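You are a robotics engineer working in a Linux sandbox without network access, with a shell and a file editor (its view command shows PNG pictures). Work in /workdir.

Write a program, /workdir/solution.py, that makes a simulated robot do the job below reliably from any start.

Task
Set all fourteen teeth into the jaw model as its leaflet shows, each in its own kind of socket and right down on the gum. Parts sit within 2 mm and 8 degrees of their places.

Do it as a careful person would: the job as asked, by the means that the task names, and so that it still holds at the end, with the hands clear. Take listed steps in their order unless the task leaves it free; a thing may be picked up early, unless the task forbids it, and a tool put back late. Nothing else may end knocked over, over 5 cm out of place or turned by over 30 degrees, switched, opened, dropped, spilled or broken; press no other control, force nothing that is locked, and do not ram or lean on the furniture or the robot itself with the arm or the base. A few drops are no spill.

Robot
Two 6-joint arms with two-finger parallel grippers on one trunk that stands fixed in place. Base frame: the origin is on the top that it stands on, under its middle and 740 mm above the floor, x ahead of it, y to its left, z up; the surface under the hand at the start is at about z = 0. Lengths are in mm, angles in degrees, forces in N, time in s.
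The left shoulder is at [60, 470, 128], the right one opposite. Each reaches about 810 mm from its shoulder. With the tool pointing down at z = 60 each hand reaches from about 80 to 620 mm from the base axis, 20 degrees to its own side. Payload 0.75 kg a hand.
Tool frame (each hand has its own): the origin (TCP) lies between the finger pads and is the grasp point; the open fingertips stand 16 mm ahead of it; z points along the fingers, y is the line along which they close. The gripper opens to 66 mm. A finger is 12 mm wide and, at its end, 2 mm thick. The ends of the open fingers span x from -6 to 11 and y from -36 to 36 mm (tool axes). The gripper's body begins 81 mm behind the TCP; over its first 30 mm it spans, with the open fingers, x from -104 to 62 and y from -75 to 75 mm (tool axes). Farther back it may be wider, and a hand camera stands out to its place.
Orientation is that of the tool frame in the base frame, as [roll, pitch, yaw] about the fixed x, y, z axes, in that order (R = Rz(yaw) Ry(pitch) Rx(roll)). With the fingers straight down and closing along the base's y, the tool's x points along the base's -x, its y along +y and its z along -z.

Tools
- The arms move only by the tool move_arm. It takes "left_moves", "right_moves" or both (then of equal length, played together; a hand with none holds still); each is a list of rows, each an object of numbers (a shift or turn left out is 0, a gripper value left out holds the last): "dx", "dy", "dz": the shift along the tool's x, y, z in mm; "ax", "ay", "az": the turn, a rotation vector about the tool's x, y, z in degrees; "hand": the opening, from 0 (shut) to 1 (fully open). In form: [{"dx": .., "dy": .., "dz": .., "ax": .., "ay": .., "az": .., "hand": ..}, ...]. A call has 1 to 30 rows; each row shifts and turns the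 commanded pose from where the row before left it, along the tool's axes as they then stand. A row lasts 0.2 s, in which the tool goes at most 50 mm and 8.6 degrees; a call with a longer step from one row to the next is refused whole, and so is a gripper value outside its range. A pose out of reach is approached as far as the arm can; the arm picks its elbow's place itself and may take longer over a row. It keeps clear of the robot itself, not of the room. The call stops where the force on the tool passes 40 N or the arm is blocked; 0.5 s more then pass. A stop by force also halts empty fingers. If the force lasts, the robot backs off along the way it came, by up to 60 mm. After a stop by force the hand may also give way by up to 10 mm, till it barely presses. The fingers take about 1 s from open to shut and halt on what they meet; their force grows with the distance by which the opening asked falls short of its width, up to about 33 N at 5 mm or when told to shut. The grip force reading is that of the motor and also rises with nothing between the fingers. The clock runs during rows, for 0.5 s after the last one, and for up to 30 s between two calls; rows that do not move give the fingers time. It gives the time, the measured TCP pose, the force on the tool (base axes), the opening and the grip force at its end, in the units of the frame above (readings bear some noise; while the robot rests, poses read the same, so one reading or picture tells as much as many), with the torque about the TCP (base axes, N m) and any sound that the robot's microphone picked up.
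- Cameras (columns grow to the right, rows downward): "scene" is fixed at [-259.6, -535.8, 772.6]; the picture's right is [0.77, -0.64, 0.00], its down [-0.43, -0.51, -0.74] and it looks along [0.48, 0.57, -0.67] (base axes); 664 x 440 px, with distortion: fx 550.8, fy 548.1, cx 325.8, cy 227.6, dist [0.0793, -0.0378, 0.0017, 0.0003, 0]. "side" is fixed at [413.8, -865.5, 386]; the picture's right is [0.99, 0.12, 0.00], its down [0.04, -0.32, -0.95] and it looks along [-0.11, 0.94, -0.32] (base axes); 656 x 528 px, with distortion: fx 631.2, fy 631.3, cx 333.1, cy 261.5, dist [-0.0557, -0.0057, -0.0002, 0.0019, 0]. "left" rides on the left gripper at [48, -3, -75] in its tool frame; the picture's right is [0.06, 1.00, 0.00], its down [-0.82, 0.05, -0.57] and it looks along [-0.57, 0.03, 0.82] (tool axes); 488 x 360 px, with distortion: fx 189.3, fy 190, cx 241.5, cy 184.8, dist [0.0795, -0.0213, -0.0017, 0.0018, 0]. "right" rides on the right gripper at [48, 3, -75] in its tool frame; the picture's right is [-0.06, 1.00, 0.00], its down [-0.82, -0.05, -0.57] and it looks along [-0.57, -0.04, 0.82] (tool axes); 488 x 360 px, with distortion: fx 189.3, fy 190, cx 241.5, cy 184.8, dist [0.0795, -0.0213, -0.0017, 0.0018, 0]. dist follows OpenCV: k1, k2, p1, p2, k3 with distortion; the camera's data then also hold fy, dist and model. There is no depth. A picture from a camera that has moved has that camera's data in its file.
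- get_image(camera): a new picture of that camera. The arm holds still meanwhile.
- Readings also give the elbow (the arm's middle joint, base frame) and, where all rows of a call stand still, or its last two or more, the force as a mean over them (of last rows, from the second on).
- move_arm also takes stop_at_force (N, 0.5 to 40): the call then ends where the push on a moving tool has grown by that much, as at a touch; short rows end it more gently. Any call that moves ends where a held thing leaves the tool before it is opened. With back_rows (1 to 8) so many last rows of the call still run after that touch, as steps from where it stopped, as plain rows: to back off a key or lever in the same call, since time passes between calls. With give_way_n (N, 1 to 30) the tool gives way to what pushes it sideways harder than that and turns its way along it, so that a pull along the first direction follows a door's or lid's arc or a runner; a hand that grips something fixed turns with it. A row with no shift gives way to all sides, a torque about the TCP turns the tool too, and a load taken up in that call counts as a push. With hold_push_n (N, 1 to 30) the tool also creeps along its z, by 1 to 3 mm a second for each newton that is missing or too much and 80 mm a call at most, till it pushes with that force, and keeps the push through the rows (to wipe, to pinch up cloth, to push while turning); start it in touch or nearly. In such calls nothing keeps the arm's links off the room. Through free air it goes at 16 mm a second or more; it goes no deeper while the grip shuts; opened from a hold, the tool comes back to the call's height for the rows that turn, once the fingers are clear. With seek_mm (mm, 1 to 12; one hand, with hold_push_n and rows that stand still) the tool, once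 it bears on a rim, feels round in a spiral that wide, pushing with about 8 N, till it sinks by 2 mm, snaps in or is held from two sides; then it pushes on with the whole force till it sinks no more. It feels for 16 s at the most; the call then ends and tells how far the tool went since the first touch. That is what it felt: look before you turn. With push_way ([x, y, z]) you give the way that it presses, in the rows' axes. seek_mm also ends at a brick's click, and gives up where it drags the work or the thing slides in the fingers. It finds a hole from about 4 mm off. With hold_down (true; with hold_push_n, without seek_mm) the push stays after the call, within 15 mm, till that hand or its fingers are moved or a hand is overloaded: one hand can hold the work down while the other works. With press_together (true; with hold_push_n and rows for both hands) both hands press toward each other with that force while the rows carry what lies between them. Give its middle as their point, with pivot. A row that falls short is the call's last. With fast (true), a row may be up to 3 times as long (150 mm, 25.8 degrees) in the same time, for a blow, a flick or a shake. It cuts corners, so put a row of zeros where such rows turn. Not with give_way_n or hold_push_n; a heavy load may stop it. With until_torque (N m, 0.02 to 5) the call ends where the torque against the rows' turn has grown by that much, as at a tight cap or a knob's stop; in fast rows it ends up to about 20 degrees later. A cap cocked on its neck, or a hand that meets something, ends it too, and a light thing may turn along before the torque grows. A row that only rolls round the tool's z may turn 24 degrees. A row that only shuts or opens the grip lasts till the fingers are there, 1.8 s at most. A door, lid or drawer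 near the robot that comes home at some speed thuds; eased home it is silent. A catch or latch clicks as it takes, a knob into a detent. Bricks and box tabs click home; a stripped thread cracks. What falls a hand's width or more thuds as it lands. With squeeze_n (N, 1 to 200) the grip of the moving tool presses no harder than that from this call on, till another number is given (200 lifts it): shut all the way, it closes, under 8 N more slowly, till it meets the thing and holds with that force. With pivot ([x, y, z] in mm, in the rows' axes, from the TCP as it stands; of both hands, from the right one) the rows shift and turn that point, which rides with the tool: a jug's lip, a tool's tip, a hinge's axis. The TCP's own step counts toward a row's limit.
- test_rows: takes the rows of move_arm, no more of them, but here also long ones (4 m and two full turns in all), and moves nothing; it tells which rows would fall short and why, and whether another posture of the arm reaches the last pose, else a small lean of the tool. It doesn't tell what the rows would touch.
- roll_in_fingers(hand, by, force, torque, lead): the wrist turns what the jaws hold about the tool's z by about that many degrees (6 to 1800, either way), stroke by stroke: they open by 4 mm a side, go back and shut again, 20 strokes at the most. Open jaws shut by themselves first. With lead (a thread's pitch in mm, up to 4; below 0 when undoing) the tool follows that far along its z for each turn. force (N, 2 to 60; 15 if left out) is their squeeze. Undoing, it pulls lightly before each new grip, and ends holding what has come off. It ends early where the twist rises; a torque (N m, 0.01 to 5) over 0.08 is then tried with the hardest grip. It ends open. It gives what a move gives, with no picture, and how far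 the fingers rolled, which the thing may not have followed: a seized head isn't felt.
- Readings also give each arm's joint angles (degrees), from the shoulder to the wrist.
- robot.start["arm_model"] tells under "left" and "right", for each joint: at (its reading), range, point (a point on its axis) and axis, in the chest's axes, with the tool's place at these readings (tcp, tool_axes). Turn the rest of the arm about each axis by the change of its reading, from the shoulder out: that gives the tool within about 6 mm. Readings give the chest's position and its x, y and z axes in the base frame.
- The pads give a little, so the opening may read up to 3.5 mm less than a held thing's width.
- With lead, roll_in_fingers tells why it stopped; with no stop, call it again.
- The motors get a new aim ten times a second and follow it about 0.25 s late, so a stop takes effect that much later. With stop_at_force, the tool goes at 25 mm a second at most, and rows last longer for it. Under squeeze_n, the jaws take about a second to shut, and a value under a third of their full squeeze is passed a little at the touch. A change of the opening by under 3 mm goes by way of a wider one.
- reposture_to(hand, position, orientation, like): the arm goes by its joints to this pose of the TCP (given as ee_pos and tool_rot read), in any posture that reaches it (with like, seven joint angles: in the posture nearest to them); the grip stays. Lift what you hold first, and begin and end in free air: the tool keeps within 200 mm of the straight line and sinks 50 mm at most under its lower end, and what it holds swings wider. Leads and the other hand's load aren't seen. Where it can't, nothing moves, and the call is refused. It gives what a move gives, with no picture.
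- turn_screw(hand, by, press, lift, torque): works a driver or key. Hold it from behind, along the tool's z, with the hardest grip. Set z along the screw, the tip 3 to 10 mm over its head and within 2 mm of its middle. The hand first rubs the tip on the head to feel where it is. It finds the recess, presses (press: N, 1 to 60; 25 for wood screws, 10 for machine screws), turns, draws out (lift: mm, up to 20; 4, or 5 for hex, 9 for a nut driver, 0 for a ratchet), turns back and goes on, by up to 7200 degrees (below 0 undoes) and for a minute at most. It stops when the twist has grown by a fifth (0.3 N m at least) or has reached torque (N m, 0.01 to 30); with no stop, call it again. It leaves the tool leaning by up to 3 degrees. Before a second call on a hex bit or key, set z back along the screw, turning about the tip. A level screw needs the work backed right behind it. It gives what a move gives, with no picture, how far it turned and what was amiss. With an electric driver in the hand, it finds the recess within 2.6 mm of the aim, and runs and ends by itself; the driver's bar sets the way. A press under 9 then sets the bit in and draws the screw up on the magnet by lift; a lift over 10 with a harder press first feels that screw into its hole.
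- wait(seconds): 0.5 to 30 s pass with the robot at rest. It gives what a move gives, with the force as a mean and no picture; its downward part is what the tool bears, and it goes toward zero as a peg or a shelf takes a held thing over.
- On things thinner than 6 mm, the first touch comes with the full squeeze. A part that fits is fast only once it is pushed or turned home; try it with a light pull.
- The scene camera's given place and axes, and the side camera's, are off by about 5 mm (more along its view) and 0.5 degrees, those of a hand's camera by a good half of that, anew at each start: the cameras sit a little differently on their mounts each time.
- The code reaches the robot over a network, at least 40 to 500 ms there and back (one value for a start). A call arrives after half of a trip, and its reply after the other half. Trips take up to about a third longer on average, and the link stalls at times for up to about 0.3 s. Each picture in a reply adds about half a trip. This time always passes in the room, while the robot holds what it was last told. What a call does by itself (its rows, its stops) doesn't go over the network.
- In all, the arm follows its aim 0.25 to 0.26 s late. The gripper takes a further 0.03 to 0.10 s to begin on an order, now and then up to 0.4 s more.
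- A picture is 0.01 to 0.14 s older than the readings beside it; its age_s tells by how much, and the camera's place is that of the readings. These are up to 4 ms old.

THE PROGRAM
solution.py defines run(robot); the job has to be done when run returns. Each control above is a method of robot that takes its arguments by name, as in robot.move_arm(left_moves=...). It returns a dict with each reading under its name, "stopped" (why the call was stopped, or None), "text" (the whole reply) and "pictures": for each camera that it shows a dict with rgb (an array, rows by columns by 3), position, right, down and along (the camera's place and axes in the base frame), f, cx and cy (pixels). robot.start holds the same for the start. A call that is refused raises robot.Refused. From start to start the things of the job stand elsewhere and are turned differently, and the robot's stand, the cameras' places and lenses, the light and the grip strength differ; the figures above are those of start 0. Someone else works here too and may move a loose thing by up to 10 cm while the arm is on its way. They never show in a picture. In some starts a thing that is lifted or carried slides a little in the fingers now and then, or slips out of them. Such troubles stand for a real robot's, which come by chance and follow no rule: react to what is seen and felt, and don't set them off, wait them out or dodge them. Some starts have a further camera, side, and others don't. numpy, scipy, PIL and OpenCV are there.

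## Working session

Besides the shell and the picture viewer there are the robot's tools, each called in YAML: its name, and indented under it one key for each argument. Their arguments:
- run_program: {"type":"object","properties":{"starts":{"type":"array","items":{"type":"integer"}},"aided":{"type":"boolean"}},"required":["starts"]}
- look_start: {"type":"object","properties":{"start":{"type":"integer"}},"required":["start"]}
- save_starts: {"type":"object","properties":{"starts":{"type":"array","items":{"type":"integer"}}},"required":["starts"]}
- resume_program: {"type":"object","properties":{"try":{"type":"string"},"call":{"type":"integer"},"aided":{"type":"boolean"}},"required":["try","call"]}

Start 0 reads:
time_s: 0.0
left_ee_pos: [305.5, 285.8, 316.2]
left_tool_rot: [179.5, -0.6, 179.9]
left_force: [0.0, -0.3, 0.2]
left_torque: [0.0, 0.0, 0.0]
left_width: 66.0
left_gripper_force: 0.0
left_joint angles: [36.9, -7.2, 0.0, 81.2, 0.0, 106.8, 36.7]
left_elbow: [77.1, 456.9, 433.0]
right_ee_pos: [289.3, 5.0, 217.2]
right_tool_rot: [-179.3, -0.4, -179.7]
right_force: [-0.3, 0.8, 0.2]
right_torque: [0.01, 0.01, 0.0]
right_width: 66.0
right_gripper_force: 0.0
right_joint angles: [64.2, 45.6, 0.0, 20.5, 0.1, 114.8, 64.0]
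right_elbow: [172.2, -238.9, 295.2]
chest position: [0.0, -0.2, 127.9]
chest axes: [[1.0, 0.0004, 0.0], [-0.0004, 1.0, 0.0], [0.0, 0.0, 1.0]]
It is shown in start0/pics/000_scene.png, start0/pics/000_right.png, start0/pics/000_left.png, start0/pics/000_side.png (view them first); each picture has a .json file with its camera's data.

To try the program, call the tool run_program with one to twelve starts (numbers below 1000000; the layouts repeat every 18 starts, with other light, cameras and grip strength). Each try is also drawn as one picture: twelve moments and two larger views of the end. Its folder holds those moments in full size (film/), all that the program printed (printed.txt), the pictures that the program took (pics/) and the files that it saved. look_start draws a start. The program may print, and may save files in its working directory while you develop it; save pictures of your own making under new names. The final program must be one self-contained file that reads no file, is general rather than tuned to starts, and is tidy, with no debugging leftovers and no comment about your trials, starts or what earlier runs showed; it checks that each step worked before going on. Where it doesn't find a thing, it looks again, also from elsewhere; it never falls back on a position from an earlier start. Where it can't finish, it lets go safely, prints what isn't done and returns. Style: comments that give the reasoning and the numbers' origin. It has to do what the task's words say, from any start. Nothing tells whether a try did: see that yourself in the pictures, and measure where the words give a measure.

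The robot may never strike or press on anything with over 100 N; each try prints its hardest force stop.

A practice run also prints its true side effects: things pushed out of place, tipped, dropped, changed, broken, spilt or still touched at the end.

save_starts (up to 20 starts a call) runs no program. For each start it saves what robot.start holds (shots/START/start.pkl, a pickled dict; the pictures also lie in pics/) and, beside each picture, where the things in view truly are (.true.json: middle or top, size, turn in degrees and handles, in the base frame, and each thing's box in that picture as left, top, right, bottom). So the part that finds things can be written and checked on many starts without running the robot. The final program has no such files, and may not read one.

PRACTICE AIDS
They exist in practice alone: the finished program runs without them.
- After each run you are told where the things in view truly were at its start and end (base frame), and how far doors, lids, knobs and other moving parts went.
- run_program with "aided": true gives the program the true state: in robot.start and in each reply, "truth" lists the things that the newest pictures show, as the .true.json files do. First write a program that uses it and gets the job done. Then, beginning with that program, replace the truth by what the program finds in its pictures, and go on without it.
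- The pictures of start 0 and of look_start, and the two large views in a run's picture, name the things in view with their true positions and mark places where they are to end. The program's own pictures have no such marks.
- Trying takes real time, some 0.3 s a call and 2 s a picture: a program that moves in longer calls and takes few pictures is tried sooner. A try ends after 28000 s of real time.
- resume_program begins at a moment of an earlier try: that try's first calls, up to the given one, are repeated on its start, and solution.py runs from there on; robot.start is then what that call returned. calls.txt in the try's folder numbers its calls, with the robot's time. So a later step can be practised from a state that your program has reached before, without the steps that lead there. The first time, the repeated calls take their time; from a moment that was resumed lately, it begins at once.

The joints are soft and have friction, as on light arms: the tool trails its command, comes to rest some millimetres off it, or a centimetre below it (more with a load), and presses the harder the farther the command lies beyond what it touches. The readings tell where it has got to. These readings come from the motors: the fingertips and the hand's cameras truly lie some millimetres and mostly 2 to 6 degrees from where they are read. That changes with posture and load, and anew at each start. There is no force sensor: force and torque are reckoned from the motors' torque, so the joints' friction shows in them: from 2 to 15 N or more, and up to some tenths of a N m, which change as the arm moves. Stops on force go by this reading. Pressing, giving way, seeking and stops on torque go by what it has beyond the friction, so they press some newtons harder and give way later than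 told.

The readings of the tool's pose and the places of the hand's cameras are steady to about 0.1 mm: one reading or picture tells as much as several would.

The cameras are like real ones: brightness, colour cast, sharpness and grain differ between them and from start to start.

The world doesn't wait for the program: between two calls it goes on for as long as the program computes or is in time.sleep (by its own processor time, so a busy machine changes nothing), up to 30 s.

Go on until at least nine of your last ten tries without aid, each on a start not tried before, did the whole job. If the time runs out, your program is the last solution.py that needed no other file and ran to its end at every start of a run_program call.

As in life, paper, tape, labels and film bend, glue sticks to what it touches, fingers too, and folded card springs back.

```bash
cd /workdir; ls -laR . | head -50; cat start0/pics/*.json; nproc; free -g; python3 -V; pip list 2>/dev/null
```

```text
.:
total 16
drwxr-xr-x  4 agent agent 4096 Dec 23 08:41 .
drwxr-xr-x 22 root  root  4096 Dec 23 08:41 ..
drwxr-xr-x  2 agent agent 4096 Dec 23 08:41 pics
drwxr-xr-x  3 agent agent 4096 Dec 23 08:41 start0

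./pics:
total 8
drwxr-xr-x 2 agent agent 4096 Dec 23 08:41 .
drwxr-xr-x 4 agent agent 4096 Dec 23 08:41 ..

./start0:
total 12
drwxr-xr-x 3 agent agent 4096 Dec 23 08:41 .
drwxr-xr-x 4 agent agent 4096 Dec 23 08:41 ..
drwxr-xr-x 2 agent agent 4096 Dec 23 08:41 pics

./start0/pics:
total 1420
drwxr-xr-x 2 agent agent   4096 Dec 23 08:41 .
drwxr-xr-x 3 agent agent   4096 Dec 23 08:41 ..
-rw-r--r-- 1 agent agent    272 Jan  1  1970 000_left.json
-rw-r--r-- 1 agent agent 252585 Jan  1  1970 000_left.png
-rw-r--r-- 1 agent agent    270 Jan  1  1970 000_right.json
-rw-r--r-- 1 agent agent 262056 Jan  1  1970 000_right.png
-rw-r--r-- 1 agent agent    275 Jan  1  1970 000_scene.json
-rw-r--r-- 1 agent agent 400411 Jan  1  1970 000_scene.png
-rw-r--r-- 1 agent agent    273 Jan  1  1970 000_side.json
-rw-r--r-- 1 agent agent 510778 Jan  1  1970 000_side.png
{"position": [260.1, 282.2, 392.0], "right": [-0.0587, 0.9982, 0.0095], "down": [0.8226, 0.043, 0.5669], "along": [0.5655, 0.041, -0.8237], "f": 189.3, "cx": 241.5, "cy": 184.8, "fy": 190.0, "dist": [0.0795, -0.0213, -0.0017, 0.0018, 0], "model": "radial", "age_s": 0.049}{"position": [242.3, 8.5, 293.3], "right": [0.055, 0.9984, -0.0134], "down": [0.8208, -0.0375, 0.57], "along": [0.5686, -0.0423, -0.8215], "f": 189.3, "cx": 241.5, "cy": 184.8, "fy": 190.0, "dist": [0.0795, -0.0213, -0.0017, 0.0018, 0], "model": "radial", "age_s": 0.05}{"position": [-259.6, -535.8, 772.6], "right": [0.7692, -0.6391, 0.0], "down": [-0.4265, -0.5133, -0.7447], "along": [0.4759, 0.5728, -0.6674], "f": 550.8, "cx": 325.8, "cy": 227.6, "fy": 548.1, "dist": [0.0793, -0.0378, 0.0017, 0.0003, 0], "model": "radial", "age_s": 0.048}{"position": [413.8, -865.5, 386.0], "right": [0.9929, 0.1192, 0.0], "down": [0.0385, -0.3207, -0.9464], "along": [-0.1128,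 0.9396, -0.323], "f": 631.2, "cx": 333.1, "cy": 261.5, "fy": 631.3, "dist": [-0.0557, -0.0057, -0.0002, 0.0019, 0], "model": "radial", "age_s": 0.04}2
               total        used        free      shared  buff/cache   available
Mem:               3           0           3           0           0           3
Swap:              0           0           0
Python 3.13.15
```

View /workdir/start0/pics/000_scene.png

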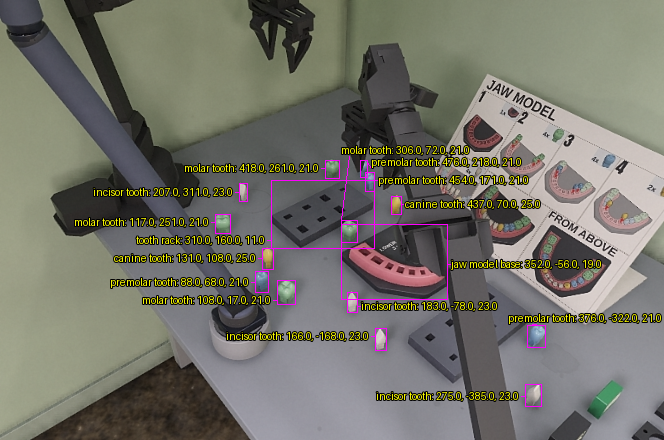

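View /workdir/start0/pics/000_right.png

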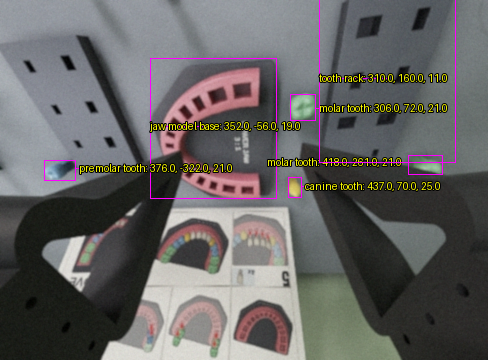

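View /workdir/start0/pics/000_left.png

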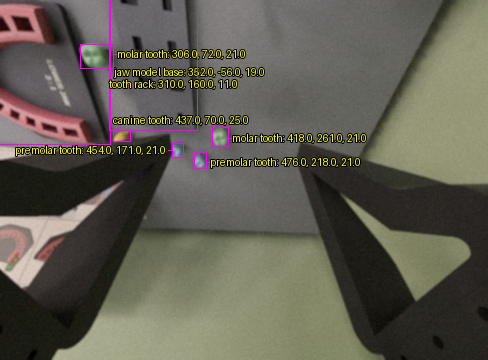

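View /workdir/start0/pics/000_side.png

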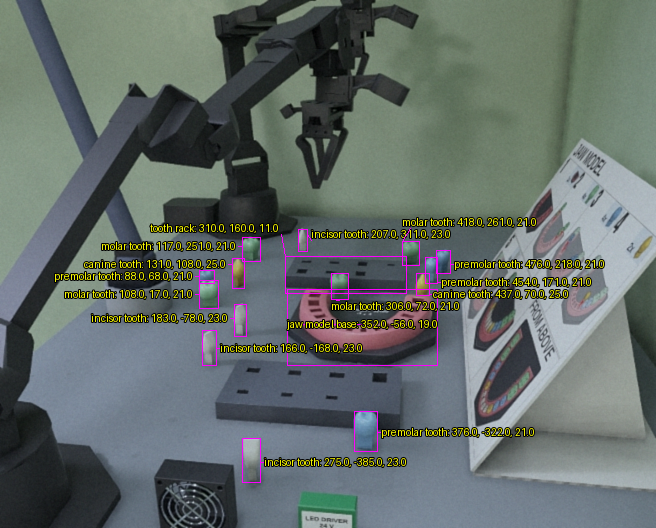

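save_starts:
  starts: [0,1,2,3,4,5,6,7,8,9,10,11,12,13,14,15,16,17]

```text
shots/0: start.pkl, pics/000_scene.true.json, pics/000_right.true.json, pics/000_left.true.json, pics/000_side.true.json
shots/1: start.pkl, pics/000_scene.true.json, pics/000_right.true.json, pics/000_left.true.json, pics/000_side.true.json
shots/2: start.pkl, pics/000_scene.true.json, pics/000_right.true.json, pics/000_left.true.json, pics/000_side.true.json
shots/3: start.pkl, pics/000_scene.true.json, pics/000_right.true.json, pics/000_left.true.json, pics/000_side.true.json
shots/4: start.pkl, pics/000_scene.true.json, pics/000_right.true.json, pics/000_left.true.json, pics/000_side.true.json
shots/5: start.pkl, pics/000_scene.true.json, pics/000_right.true.json, pics/000_left.true.json, pics/000_side.true.json
shots/6: start.pkl, pics/000_scene.true.json, pics/000_right.true.json, pics/000_left.true.json, pics/000_side.true.json
shots/7: start.pkl, pics/000_scene.true.json, pics/000_right.true.json, pics/000_left.true.json, pics/000_side.true.json
shots/8: start.pkl, pics/000_scene.true.json, pics/000_right.true.json, pics/000_left.true.json, pics/000_side.true.json
shots/9: start.pkl, pics/000_scene.true.json, pics/000_right.true.json, pics/000_left.true.json, pics/000_side.true.json
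shots/10: start.pkl, pics/000_scene.true.json, pics/000_right.true.json, pics/000_left.true.json, pics/000_side.true.json
shots/11: start.pkl, pics/000_scene.true.json, pics/000_right.true.json, pics/000_left.true.json, pics/000_side.true.json
shots/12: start.pkl, pics/000_scene.true.json, pics/000_right.true.json, pics/000_left.true.json, pics/000_side.true.json
shots/13: start.pkl, pics/000_scene.true.json, pics/000_right.true.json, pics/000_left.true.json, pics/000_side.true.json
shots/14: start.pkl, pics/000_scene.true.json, pics/000_right.true.json, pics/000_left.true.json, pics/000_side.true.json
shots/15: start.pkl, pics/000_scene.true.json, pics/000_right.true.json, pics/000_left.true.json, pics/000_side.true.json
shots/16: start.pkl, pics/000_scene.true.json, pics/000_right.true.json, pics/000_left.true.json, pics/000_side.true.json
shots/17: start.pkl, pics/000_scene.true.json, pics/000_right.true.json, pics/000_left.true.json, pics/000_side.true.json
```

```bash
cd /workdir; python3 -c "
import numpy, scipy, cv2, PIL; print(numpy.__version__, scipy.__version__, cv2.__version__, PIL.__version__)
try:
    import matplotlib; print('mpl', matplotlib.__version__)
except Exception as e: print(e)
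for m in ['torch','sklearn','skimage','numba','mujoco']:
    try: __import__(m); print(m,'ok')
    except Exception as e: print(e)
"; which gcc g++
```

```text
2.3.5 1.16.1 4.12.0 12.3.0
No module named 'matplotlib'
No module named 'torch'
No module named 'sklearn'
No module named 'skimage'
No module named 'numba'
mujoco okwhich: no gcc in (/usr/local/sbin:/usr/local/bin:/usr/sbin:/usr/bin:/sbin:/bin)
which: no g++ in (/usr/local/sbin:/usr/local/bin:/usr/sbin:/usr/bin:/sbin:/bin)
```

```bash
cd /workdir; ls -R shots/0; cat shots/0/pics/000_scene.true.json; echo; python3 -c "
import pickle
d=pickle.load(open('shots/0/start.pkl','rb'))
for k,v in d.items():
    if k=='pictures':
        for c,p in v.items(): print(c,{a:(b.shape if a=='rgb' else b) for a,b in p.items()})
    else: print(k,repr(v))
"
```

```text
shots/0:
pics
start.pkl

shots/0/pics:
000_left.json
000_left.png
000_left.true.json
000_right.json
000_right.png
000_right.true.json
000_scene.json
000_scene.png
000_scene.true.json
000_side.json
000_side.png
000_side.true.json
{"time_s": 0.0, "things": [{"name": "jaw model base", "centre": [352.0, -56.0, 19.0], "size": [208.0, 180.0, 37.0], "yaw": -2.0, "tilt": 0, "foot_top_z": [0.0, 37.0], "box": [341, 224, 447, 299]}, {"name": "incisor tooth", "centre": [275.0, -385.0, 23.0], "size": [16.0, 17.0, 45.0], "yaw": -174.0, "tilt": 0, "foot_top_z": [0.0, 45.0], "box": [525, 384, 541, 406]}, {"name": "incisor tooth", "centre": [183.0, -78.0, 23.0], "size": [16.0, 17.0, 45.0], "yaw": 70.0, "tilt": 0, "foot_top_z": [0.0, 45.0], "box": [347, 292, 357, 312]}, {"name": "canine tooth", "centre": [131.0, 108.0, 25.0], "size": [19.0, 20.0, 49.0], "yaw": -34.0, "tilt": 0, "foot_top_z": [0.0, 49.0], "box": [262, 248, 273, 269]}, {"name": "premolar tooth", "centre": [88.0, 68.0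, 21.0], "size": [20.0, 23.0, 42.0], "yaw": 91.0, "tilt": 0, "foot_top_z": [0.0, 42.0], "box": [255, 271, 268, 292]}, {"name": "premolar tooth", "centre": [454.0, 171.0, 21.0], "size": [20.0, 23.0, 42.0], "yaw": -8.0, "tilt": 0, "foot_top_z": [0.0, 42.0], "box": [365, 172, 374, 191]}, {"name": "molar tooth", "centre": [117.0, 251.0, 21.0], "size": [30.0, 29.0, 41.0], "yaw": 151.0, "tilt": 0, "foot_top_z": [0.0, 41.0], "box": [215, 214, 230, 233]}, {"name": "molar tooth", "centre": [306.0, 72.0, 21.0], "size": [30.0, 29.0, 41.0], "yaw": 98.0, "tilt": 0, "foot_top_z": [0.0, 41.0], "box": [341, 220, 357, 242]}, {"name": "incisor tooth", "centre": [166.0, -168.0, 23.0], "size": [16.0, 17.0, 45.0], "yaw": -110.0, "tilt": 0, "foot_top_z": [0.0, 45.0], "box": [375, 328, 386, 350]}, {"name": "incisor tooth", "centre": [207.0, 311.0, 23.0], "size": [16.0, 17.0, 45.0], "yaw": 108.0, "tilt": 0, "foot_top_z": [0.0, 45.0], "box": [239, 183, 247, 201]}, {"name": "canine tooth", "centre": [437.0, 70.0, 25.0], "size": [19.0, 20.0, 49.0], "yaw": 80.0, "tilt": 0, "foot_top_z": [0.0, 49.0], "box": [391, 196, 401, 214]}, {"name": "premolar tooth", "centre": [376.0, -322.0, 21.0], "size": [20.0, 23.0, 42.0], "yaw": -95.0, "tilt": 0, "foot_top_z": [0.0, 42.0], "box": [527, 325, 545, 347]}, {"name": "premolar tooth", "centre": [476.0, 218.0, 21.0], "size": [20.0, 23.0, 42.0], "yaw": -44.0, "tilt": 0, "foot_top_z": [0.0, 42.0], "box": [360, 160, 367, 177]}, {"name": "molar tooth", "centre": [108.0, 17.0, 21.0], "size": [30.0, 29.0, 41.0], "yaw": -162.0, "tilt": 0, "foot_top_z": [0.0, 41.0], "box": [277, 280, 295, 304]}, {"name": "molar tooth", "centre": [418.0, 261.0, 21.0], "size": [30.0, 29.0, 41.0], "yaw": -162.0, "tilt": 0, "foot_top_z": [0.0, 41.0], "box": [325, 160, 339, 178]}, {"name": "tooth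 rack", "centre": [310.0, 160.0, 11.0], "size": [100.0, 200.0, 22.0], "yaw": -90.0, "tilt": 0, "foot_top_z": [0.0, 22.0], "box": [271, 180, 374, 248]}]}
stopped None
text 'time_s: 0.0\nleft_ee_pos: [305.5, 285.8, 316.2]\nleft_tool_rot: [179.5, -0.6, 179.9]\nleft_force: [0.0, -0.3, 0.2]\nleft_torque: [0.0, 0.0, 0.0]\nleft_width: 66.0\nleft_gripper_force: 0.0\nleft_joint angles: [36.9, -7.2, 0.0, 81.2, 0.0, 106.8, 36.7]\nleft_elbow: [77.1, 456.9, 433.0]\nright_ee_pos: [289.3, 5.0, 217.2]\nright_tool_rot: [-179.3, -0.4, -179.7]\nright_force: [-0.3, 0.8, 0.2]\nright_torque: [0.01, 0.01, 0.0]\nright_width: 66.0\nright_gripper_force: 0.0\nright_joint angles: [64.2, 45.6, 0.0, 20.5, 0.1, 114.8, 64.0]\nright_elbow: [172.2, -238.9, 295.2]\nchest position: [0.0, -0.2, 127.9]\nchest axes: [[1.0, 0.0004, 0.0], [-0.0004, 1.0, 0.0], [0.0, 0.0, 1.0]]'
time_s 0.0
left_ee_pos [305.5, 285.8, 316.2]
left_tool_rot [179.5, -0.6, 179.9]
left_force [0.0, -0.3, 0.2]
left_torque [0.0, 0.0, 0.0]
left_width 66.0
left_gripper_force 0.0
left_joint angles [36.9, -7.2, 0.0, 81.2, 0.0, 106.8, 36.7]
left_elbow [77.1, 456.9, 433.0]
right_ee_pos [289.3, 5.0, 217.2]
right_tool_rot [-179.3, -0.4, -179.7]
right_force [-0.3, 0.8, 0.2]
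right_torque [0.01, 0.01, 0.0]
right_width 66.0
right_gripper_force 0.0
right_joint angles [64.2, 45.6, 0.0, 20.5, 0.1, 114.8, 64.0]
right_elbow [172.2, -238.9, 295.2]
chest position [0.0, -0.2, 127.9]
chest axes [[1.0, 0.0004, 0.0], [-0.0004, 1.0, 0.0], [0.0, 0.0, 1.0]]
scene {'position': array([-259.6, -535.8,  772.6]), 'right': array([ 0.7692, -0.6391,  0.    ]), 'down': array([-0.4265, -0.5133, -0.7447]), 'along': array([ 0.4759,  0.5728, -0.6674]), 'f': 550.8, 'cx': 325.8, 'cy': 227.6, 'fy': 548.1, 'dist': array([ 0.0793, -0.0378,  0.0017,  0.0003,  0.    ]), 'model': 'radial', 'age_s': 0.048, 'rgb': (440, 664, 3)}
right {'position': array([242.3,   8.5, 293.3]), 'right': array([ 0.055 ,  0.9984, -0.0134]), 'down': array([ 0.8208, -0.0375,  0.57  ]), 'along': array([ 0.5686, -0.0423, -0.8215]), 'f': 189.3, 'cx': 241.5, 'cy': 184.8, 'fy': 190.0, 'dist': array([ 0.0795, -0.0213, -0.0017,  0.0018,  0.    ]), 'model': 'radial', 'age_s': 0.05, 'rgb': (360, 488, 3)}
left {'position': array([260.1, 282.2, 392. ]), 'right': array([-0.0587,  0.9982,  0.0095]), 'down': array([0.8226, 0.043 , 0.5669]), 'along': array([ 0.5655,  0.041 , -0.8237]), 'f': 189.3, 'cx': 241.5, 'cy': 184.8, 'fy': 190.0, 'dist': array([ 0.0795, -0.0213, -0.0017,  0.0018,  0.    ]), 'model': 'radial', 'age_s': 0.049, 'rgb': (360, 488, 3)}
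side {'position': array([ 413.8, -865.5,  386. ]), 'right': array([0.9929, 0.1192, 0.    ]), 'down': array([ 0.0385, -0.3207, -0.9464]), 'along': array([-0.1128,  0.9396, -0.323 ]), 'f': 631.2, 'cx': 333.1, 'cy': 261.5, 'fy': 631.3, 'dist': array([-0.0557, -0.0057, -0.0002,  0.0019,  0.    ]), 'model': 'radial', 'age_s': 0.04, 'rgb': (528, 656, 3)}
arm_model {'left': {'at': [36.88, -7.19, 0.0, 81.18, 0.0, 106.84, 36.75], 'range': [[-175.0, 175.0], [-104.0, 70.0], [0.0, 0.0], [2.0, 178.0], [-175.0, 175.0], [-105.0, 126.0], [-175.0, 175.0]], 'point': [[60.0, 470.0, -48.0], [60.0, 470.0, 0.0], [60.0, 470.0, 0.0], [77.2, 457.1, 305.1], [231.0, 341.7, 360.3], [307.9, 284.0, 387.9], [306.7, 284.9, 283.1]], 'axis': [[0.0, 0.0, -1.0], [0.6002, 0.7999, 0.0], [0.0, 0.0, 0.0], [0.6002, 0.7999, 0.0], [-0.7688, 0.5769, -0.2758], [0.6002, 0.7999, 0.0], [0.0117, -0.0087, 0.9999]], 'slides': [False, False, False, False, False, False, False], 'tcp': [305.6, 285.7, 188.2], 'tool_axes': [[-0.9999, 0.0015, 0.0109], [0.0016, 1.0, 0.0087], [-0.0109, 0.0087, -0.9999]]}, 'right': {'at': [64.2, 45.6, 0.0, 20.47, 0.11, 114.8, 63.95], 'range': [[-175.0, 175.0], [-104.0, 70.0], [0.0, 0.0], [2.0, 178.0], [-175.0, 175.0], [-105.0, 126.0], [-175.0, 175.0]], 'point': [[60.0, -470.0, -48.0], [60.0, -470.0, 0.0], [60.0, -470.0, 0.0], [171.4, -239.5, 167.4], [251.0, -74.9, 248.5], [290.8, 7.4, 289.1], [289.9, 6.0, 184.3]], 'axis': [[0.0, 0.0, 1.0], [-0.9003, 0.4352, 0.0], [0.0, 0.0, 0.0], [-0.9003, 0.4352, 0.0], [0.3978, 0.8229, 0.4057], [-0.9007, 0.4345, 0.0017], [-0.0081, -0.0128, -0.9999]], 'slides': [False, False, False, False, False, False, False], 'tcp': [289.2, 4.8, 89.4], 'tool_axes': [[-1.0, -0.0043, 0.0073], [-0.0043, 0.9999, -0.0128], [-0.0073, -0.0128, -0.9999]]}}
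```

```bash
cd /workdir; mkdir -p v; cat > tools.py <<'E'
import pickle, json, numpy as np, cv2, glob, os
def load(s): return pickle.load(open(f'/workdir/shots/{s}/start.pkl','rb'))
def truth(s):
    seen={}
    for f in glob.glob(f'/workdir/shots/{s}/pics/*.true.json'):
        for t in json.load(open(f))['things']:
            seen[(t['name'],tuple(t['centre']))]=t
    return list(seen.values())
def save(n,rgb): cv2.imwrite(f'/workdir/v/{n}.png',np.ascontiguousarray(rgb[...,::-1]) if rgb.ndim==3 else rgb)
def grid(ims,nc):
    h=max(i.shape[0] for i in ims); w=max(i.shape[1] for i in ims)
    nr=(len(ims)+nc-1)//nc
    g=np.zeros((nr*h,nc*w,3),np.uint8)
    for k,i in enumerate(ims):
        if i.ndim==2: i=np.dstack([i]*3)
        g[(k//nc)*h:(k//nc)*h+i.shape[0],(k%nc)*w:(k%nc)*w+i.shape[1]]=i
    return g
E
python3 -c "
from tools import *
for s in range(18):
    d=load(s); print(s, d['left_ee_pos'], d['right_ee_pos'], {c:(p['rgb'].shape[:2],p['f']) for c,p in d['pictures'].items()}, d['pictures']['scene']['position'], d['chest position'])
    T=truth(s)
    for t in sorted(T,key=lambda t:t['name']): print('   ',t['name'],t['centre'],t['size'],t['yaw'],t['tilt'],t['foot_top_z'], {k:v for k,v in t.items() if k not in ('name','centre','size','yaw','tilt','foot_top_z','box')}) if s<3 or 'tooth'!=t['name'][-5:] or t['tilt'] or t['foot_top_z'][0] else None
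    print('   n teeth',sum(t['name'].endswith('tooth') for t in T))
for k in range(3): save(f'sc{k}',grid([load(s)['pictures']['scene']['rgb'] for s in range(6*k,6*k+6)],3))
"
```

```text
0 [305.5, 285.8, 316.2] [289.3, 5.0, 217.2] {'scene': ((440, 664), 550.8), 'right': ((360, 488), 189.3), 'left': ((360, 488), 189.3), 'side': ((528, 656), 631.2)} [-259.6 -535.8  772.6] [0.0, -0.2, 127.9]
    canine tooth [131.0, 108.0, 25.0] [19.0, 20.0, 49.0] -34.0 0 [0.0, 49.0] {}
    canine tooth [437.0, 70.0, 25.0] [19.0, 20.0, 49.0] 80.0 0 [0.0, 49.0] {}
    incisor tooth [275.0, -385.0, 23.0] [16.0, 17.0, 45.0] -174.0 0 [0.0, 45.0] {}
    incisor tooth [183.0, -78.0, 23.0] [16.0, 17.0, 45.0] 70.0 0 [0.0, 45.0] {}
    incisor tooth [166.0, -168.0, 23.0] [16.0, 17.0, 45.0] -110.0 0 [0.0, 45.0] {}
    incisor tooth [207.0, 311.0, 23.0] [16.0, 17.0, 45.0] 108.0 0 [0.0, 45.0] {}
    jaw model base [352.0, -56.0, 19.0] [208.0, 180.0, 37.0] -2.0 0 [0.0, 37.0] {}
    molar tooth [117.0, 251.0, 21.0] [30.0, 29.0, 41.0] 151.0 0 [0.0, 41.0] {}
    molar tooth [306.0, 72.0, 21.0] [30.0, 29.0, 41.0] 98.0 0 [0.0, 41.0] {}
    molar tooth [108.0, 17.0, 21.0] [30.0, 29.0, 41.0] -162.0 0 [0.0, 41.0] {}
    molar tooth [418.0, 261.0, 21.0] [30.0, 29.0, 41.0] -162.0 0 [0.0, 41.0] {}
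    premolar tooth [88.0, 68.0, 21.0] [20.0, 23.0, 42.0] 91.0 0 [0.0, 42.0] {}
    premolar tooth [454.0, 171.0, 21.0] [20.0, 23.0, 42.0] -8.0 0 [0.0, 42.0] {}
    premolar tooth [376.0, -322.0, 21.0] [20.0, 23.0, 42.0] -95.0 0 [0.0, 42.0] {}
    premolar tooth [476.0, 218.0, 21.0] [20.0, 23.0, 42.0] -44.0 0 [0.0, 42.0] {}
    tooth rack [310.0, 160.0, 11.0] [100.0, 200.0, 22.0] -90.0 0 [0.0, 22.0] {}
   n teeth 14
1 [297.0, 294.3, 340.0] [288.4, -11.0, 216.8] {'scene': ((440, 664), 528.4), 'right': ((360, 488), 189.3), 'left': ((360, 488), 189.3), 'side': ((528, 656), 674.9)} [-172.1  454.9  787.2] [-0.1, -0.0, 128.2]
    canine tooth [444.0, -38.0, 25.0] [19.0, 20.0, 49.0] -20.0 0 [0.0, 49.0] {}
    canine tooth [443.0, -87.0, 25.0] [19.0, 20.0, 49.0] 94.0 0 [0.0, 49.0] {}
    incisor tooth [176.0, -162.0, 23.0] [16.0, 17.0, 45.0] 24.0 0 [0.0, 45.0] {}
    incisor tooth [123.0, -13.0, 23.0] [16.0, 17.0, 45.0] -75.0 0 [0.0, 45.0] {}
    incisor tooth [473.0, -169.0, 23.0] [16.0, 17.0, 45.0] -31.0 0 [0.0, 45.0] {}
    incisor tooth [182.0, 264.0, 7.0] [16.0, 17.0, 45.0] 165.0 85 [-3.0, 17.0] {}
    jaw model base [298.0, 34.0, 19.0] [208.0, 180.0, 37.0] -91.0 0 [0.0, 37.0] {}
    molar tooth [431.0, 84.0, 21.0] [30.0, 29.0, 41.0] 111.0 0 [0.0, 41.0] {}
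    molar tooth [454.0, 169.0, 21.0] [30.0, 29.0, 41.0] 126.0 0 [0.0, 41.0] {}
    molar tooth [381.0, -310.0, 21.0] [30.0, 29.0, 41.0] -121.0 0 [0.0, 41.0] {}
    molar tooth [117.0, 291.0, 21.0] [30.0, 29.0, 41.0] -177.0 0 [0.0, 41.0] {}
    premolar tooth [430.0, 21.0, 21.0] [20.0, 23.0, 42.0] 148.0 0 [0.0, 42.0] {}
    premolar tooth [162.0, 87.0, 21.0] [20.0, 23.0, 42.0] -146.0 0 [0.0, 42.0] {}
    premolar tooth [142.0, -57.0, 21.0] [20.0, 23.0, 42.0] 50.0 0 [0.0, 42.0] {}
    premolar tooth [455.0, 267.0, 21.0] [20.0, 23.0, 42.0] 35.0 0 [0.0, 42.0] {}
    tooth rack [310.0, -190.0, 11.0] [100.0, 200.0, 22.0] -90.0 0 [0.0, 22.0] {}
   n teeth 14
2 [354.2, 414.0, 265.2] [395.8, -469.7, 203.5] {'scene': ((440, 664), 513.7), 'right': ((360, 488), 189.3), 'left': ((360, 488), 189.3), 'side': ((528, 656), 674.9)} [-73.4 425.1 943. ] [0.4, 0.1, 127.8]
    canine tooth [158.0, 102.0, 25.0] [19.0, 20.0, 49.0] 160.0 0 [0.0, 49.0] {}
    canine tooth [185.0, -90.0, 25.0] [19.0, 20.0, 49.0] 175.0 0 [0.0, 49.0] {}
    driver module [355.0, -405.0, 21.0] [46.0, 18.0, 42.0] 0.0 0 [0.0, 42.0] {}
    incisor tooth [439.0, -115.0, 23.0] [16.0, 17.0, 45.0] 33.0 0 [0.0, 45.0] {}
    incisor tooth [221.0, -211.0, 8.0] [16.0, 17.0, 45.0] -69.0 91 [-1.0, 17.0] {}
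    incisor tooth [377.0, -126.0, 23.0] [16.0, 17.0, 45.0] 0.0 0 [0.0, 45.0] {}
    incisor tooth [264.0, 140.0, 23.0] [16.0, 17.0, 45.0] -3.0 0 [0.0, 45.0] {}
    jaw model base [303.0, 10.0, 19.0] [208.0, 180.0, 37.0] -90.0 0 [0.0, 37.0] {}
    molar tooth [250.0, 329.0, 21.0] [30.0, 29.0, 41.0] 125.0 0 [0.0, 41.0] {}
    molar tooth [414.0, 330.0, 21.0] [30.0, 29.0, 41.0] -140.0 0 [0.0, 41.0] {}
    molar tooth [438.0, 52.0, 21.0] [30.0, 29.0, 41.0] 141.0 0 [0.0, 41.0] {}
    molar tooth [196.0, -151.0, 21.0] [30.0, 29.0, 41.0] 19.0 0 [0.0, 41.0] {}
    premolar tooth [462.0, 133.0, 21.0] [20.0, 23.0, 42.0] 38.0 0 [0.0, 42.0] {}
    premolar tooth [360.0, 345.0, 21.0] [20.0, 23.0, 42.0] -101.0 0 [0.0, 42.0] {}
    premolar tooth [86.0, -132.0, 21.0] [20.0, 23.0, 42.0] -112.0 0 [0.0, 42.0] {}
    premolar tooth [319.0, 304.0, 21.0] [20.0, 23.0, 42.0] 96.0 0 [0.0, 42.0] {}
   n teeth 14
3 [307.2, 174.4, 244.2] [326.2, -132.8, 217.2] {'scene': ((440, 664), 475.9), 'right': ((360, 488), 189.3), 'left': ((360, 488), 189.3), 'side': ((528, 656), 674.9)} [-160.1  402.2  870.1] [-0.1, -0.1, 127.9]
    jaw model base [303.0, 10.0, 19.0] [208.0, 180.0, 37.0] -90.0 0 [0.0, 37.0] {}
    molar tooth [232.0, 127.0, 13.0] [30.0, 29.0, 41.0] -164.0 71 [-7.0, 33.0] {}
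    tooth rack [310.0, -190.0, 11.0] [100.0, 200.0, 22.0] -90.0 0 [0.0, 22.0] {}
   n teeth 14
4 [327.1, 131.6, 242.3] [316.8, -155.0, 217.9] {'scene': ((440, 664), 534.4), 'right': ((360, 488), 189.3), 'left': ((360, 488), 189.3), 'side': ((528, 656), 674.9)} [ 419.4 -691.6  624.7] [0.2, 0.2, 128.1]
    jaw model base [304.0, -8.0, 19.0] [208.0, 180.0, 37.0] -92.0 0 [0.0, 37.0] {}
    tooth rack [310.0, -190.0, 11.0] [100.0, 200.0, 22.0] -90.0 0 [0.0, 22.0] {}
   n teeth 14
5 [278.4, 313.1, 326.6] [395.2, -470.4, 203.2] {'scene': ((440, 664), 573.7), 'right': ((360, 488), 189.3), 'left': ((360, 488), 189.3), 'side': ((528, 656), 600.7)} [ -93.  -541.3  910.6] [0.1, 0.0, 128.0]
    driver module [355.0, -405.0, 21.0] [46.0, 18.0, 42.0] 0.0 0 [0.0, 42.0] {}
    jaw model base [303.0, 10.0, 19.0] [208.0, 180.0, 37.0] -90.0 0 [0.0, 37.0] {}
   n teeth 14
6 [278.9, 218.1, 324.4] [285.0, -44.4, 240.6] {'scene': ((440, 664), 475.4), 'right': ((360, 488), 189.3), 'left': ((360, 488), 189.3), 'side': ((528, 656), 674.9)} [ 380.1 -663.7  655.2] [0.0, -0.1, 128.0]
    jaw model base [321.0, 10.0, 19.0] [208.0, 180.0, 37.0] -91.0 0 [0.0, 37.0] {}
    tooth rack [310.0, -190.0, 11.0] [100.0, 200.0, 22.0] -90.0 0 [0.0, 22.0] {}
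   n teeth 14
7 [364.8, 395.5, 243.2] [289.0, -7.5, 216.9] {'scene': ((440, 664), 561.2), 'right': ((360, 488), 189.3), 'left': ((360, 488), 189.3), 'side': ((528, 656), 617.8)} [ 21.3 576.1 847.4] [-0.0, 0.1, 128.1]
    jaw model base [303.0, 110.0, 19.0] [208.0, 180.0, 37.0] -90.0 0 [0.0, 37.0] {}
    molar tooth [415.0, 247.0, 21.0] [30.0, 29.0, 41.0] 137.0 9 [-1.0, 44.0] {}
    tooth rack [310.0, -90.0, 11.0] [100.0, 200.0, 22.0] -90.0 0 [0.0, 22.0] {}
   n teeth 14
8 [300.7, 290.9, 315.6] [288.3, -10.5, 216.5] {'scene': ((440, 664), 565.7), 'right': ((360, 488), 189.3), 'left': ((360, 488), 189.3), 'side': ((528, 656), 647.8)} [ 512.3 -686.6  658.5] [0.1, -0.2, 128.0]
    jaw model base [310.0, 24.0, 19.0] [208.0, 180.0, 37.0] -89.0 0 [0.0, 37.0] {}
    tooth rack [321.0, -194.0, 11.0] [100.0, 200.0, 22.0] -67.0 0 [0.0, 22.0] {}
   n teeth 14
9 [303.1, 181.8, 244.1] [333.2, -114.2, 217.2] {'scene': ((440, 664), 498.4), 'right': ((360, 488), 189.3), 'left': ((360, 488), 189.3), 'side': ((528, 656), 674.9)} [ 542.1 -422.9  878. ] [0.0, -0.0, 127.9]
    jaw model base [303.0, 22.0, 19.0] [208.0, 180.0, 37.0] -90.0 0 [0.0, 37.0] {}
    tooth rack [310.0, -190.0, 11.0] [100.0, 200.0, 22.0] -90.0 0 [0.0, 22.0] {}
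   n teeth 14
10 [353.4, 222.7, 218.5] [344.1, -80.5, 216.7] {'scene': ((440, 664), 600.4), 'right': ((360, 488), 189.3), 'left': ((360, 488), 189.3), 'side': ((528, 656), 647.5)} [ 560.8 -970.7  796.6] [-0.1, 0.1, 127.9]
    incisor tooth [460.0, -40.0, 7.0] [16.0, 17.0, 45.0] 99.0 85 [-3.0, 17.0] {}
    jaw model base [305.0, 17.0, 19.0] [208.0, 180.0, 37.0] -96.0 0 [0.0, 37.0] {}
    molar tooth [451.0, -94.0, 13.0] [30.0, 29.0, 41.0] -159.0 71 [-7.0, 33.0] {}
    tooth rack [310.0, 210.0, 11.0] [100.0, 200.0, 22.0] -90.0 0 [0.0, 22.0] {}
   n teeth 14
11 [322.9, 141.2, 217.6] [338.2, -100.3, 217.1] {'scene': ((440, 664), 540.1), 'right': ((360, 488), 189.3), 'left': ((360, 488), 189.3), 'side': ((528, 656), 674.9)} [ 425.9 -633.3  742. ] [0.2, -0.0, 128.0]
    jaw model base [273.0, 4.0, 19.0] [208.0, 180.0, 37.0] -88.0 0 [0.0, 37.0] {}
    tooth rack [310.0, 210.0, 11.0] [100.0, 200.0, 22.0] -90.0 0 [0.0, 22.0] {}
   n teeth 14
12 [280.4, 402.1, 302.9] [395.4, -469.2, 203.6] {'scene': ((440, 664), 422.7), 'right': ((360, 488), 189.3), 'left': ((360, 488), 189.3), 'side': ((528, 656), 609.7)} [-206.6  423.   922.1] [-0.1, 0.1, 128.1]
    incisor tooth [230.0, -112.0, 8.0] [16.0, 17.0, 45.0] 31.0 91 [-1.0, 17.0] {}
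    jaw model base [266.0, 31.0, 19.0] [208.0, 180.0, 37.0] -89.0 0 [0.0, 37.0] {}
    lens holder [428.0, -480.0, 5.0] [142.0, 36.0, 10.0] -89.0 0 [0.0, 10.0] {}
   n teeth 14
13 [430.9, 405.1, 249.4] [348.1, -58.7, 216.0] {'scene': ((440, 664), 600.4), 'right': ((360, 488), 189.3), 'left': ((360, 488), 189.3), 'side': ((528, 656), 674.9)} [-86.  478.2 910.4] [0.1, 0.1, 128.0]
    jaw model base [304.0, 5.0, 19.0] [208.0, 180.0, 37.0] -87.0 0 [0.0, 37.0] {}
    tooth rack [310.0, -190.0, 11.0] [100.0, 200.0, 22.0] -90.0 0 [0.0, 22.0] {}
   n teeth 14
14 [308.5, 332.7, 327.6] [288.5, -2.6, 217.3] {'scene': ((440, 664), 478.4), 'right': ((360, 488), 189.3), 'left': ((360, 488), 189.3), 'side': ((528, 656), 674.9)} [ 489.2 -510.3  810.1] [0.0, 0.0, 128.1]
    jaw model base [170.0, 60.0, 19.0] [208.0, 180.0, 37.0] -80.0 0 [0.0, 37.0] {}
    tooth rack [310.0, -140.0, 11.0] [100.0, 200.0, 22.0] -90.0 0 [0.0, 22.0] {}
   n teeth 14
15 [377.2, 309.4, 266.2] [288.1, -18.2, 216.2] {'scene': ((440, 664), 513.4), 'right': ((360, 488), 189.3), 'left': ((360, 488), 189.3), 'side': ((528, 656), 674.9)} [ 577.3 -638.1  664.2] [-0.1, -0.0, 128.0]
    jaw model base [303.0, 10.0, 19.0] [208.0, 180.0, 37.0] -90.0 0 [0.0, 37.0] {}
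    tooth rack [310.0, -190.0, 11.0] [100.0, 200.0, 22.0] -90.0 0 [0.0, 22.0] {}
   n teeth 14
16 [292.9, 197.9, 263.4] [344.2, -78.4, 217.6] {'scene': ((440, 664), 600.4), 'right': ((360, 488), 189.3), 'left': ((360, 488), 189.3), 'side': ((528, 656), 674.9)} [-275.7 -772.  1060. ] [0.1, -0.3, 128.2]
    incisor tooth [356.0, 338.0, 7.0] [16.0, 17.0, 45.0] -65.0 85 [-3.0, 17.0] {}
    jaw model base [291.0, -4.0, 19.0] [208.0, 180.0, 37.0] 172.0 0 [0.0, 37.0] {}
    tooth rack [310.0, -190.0, 11.0] [100.0, 200.0, 22.0] -90.0 0 [0.0, 22.0] {}
   n teeth 14
17 [311.4, 368.9, 254.7] [396.1, -469.6, 249.1] {'scene': ((440, 664), 489.3), 'right': ((360, 488), 189.3), 'left': ((360, 488), 189.3), 'side': ((528, 656), 674.9)} [-114.2  513.7  900.6] [0.1, -0.1, 128.0]
    jaw model base [261.0, -7.0, 19.0] [208.0, 180.0, 37.0] -91.0 0 [0.0, 37.0] {}
    lens holder [378.0, -530.0, 5.0] [142.0, 36.0, 10.0] -89.0 0 [0.0, 10.0] {}
   n teeth 14
```

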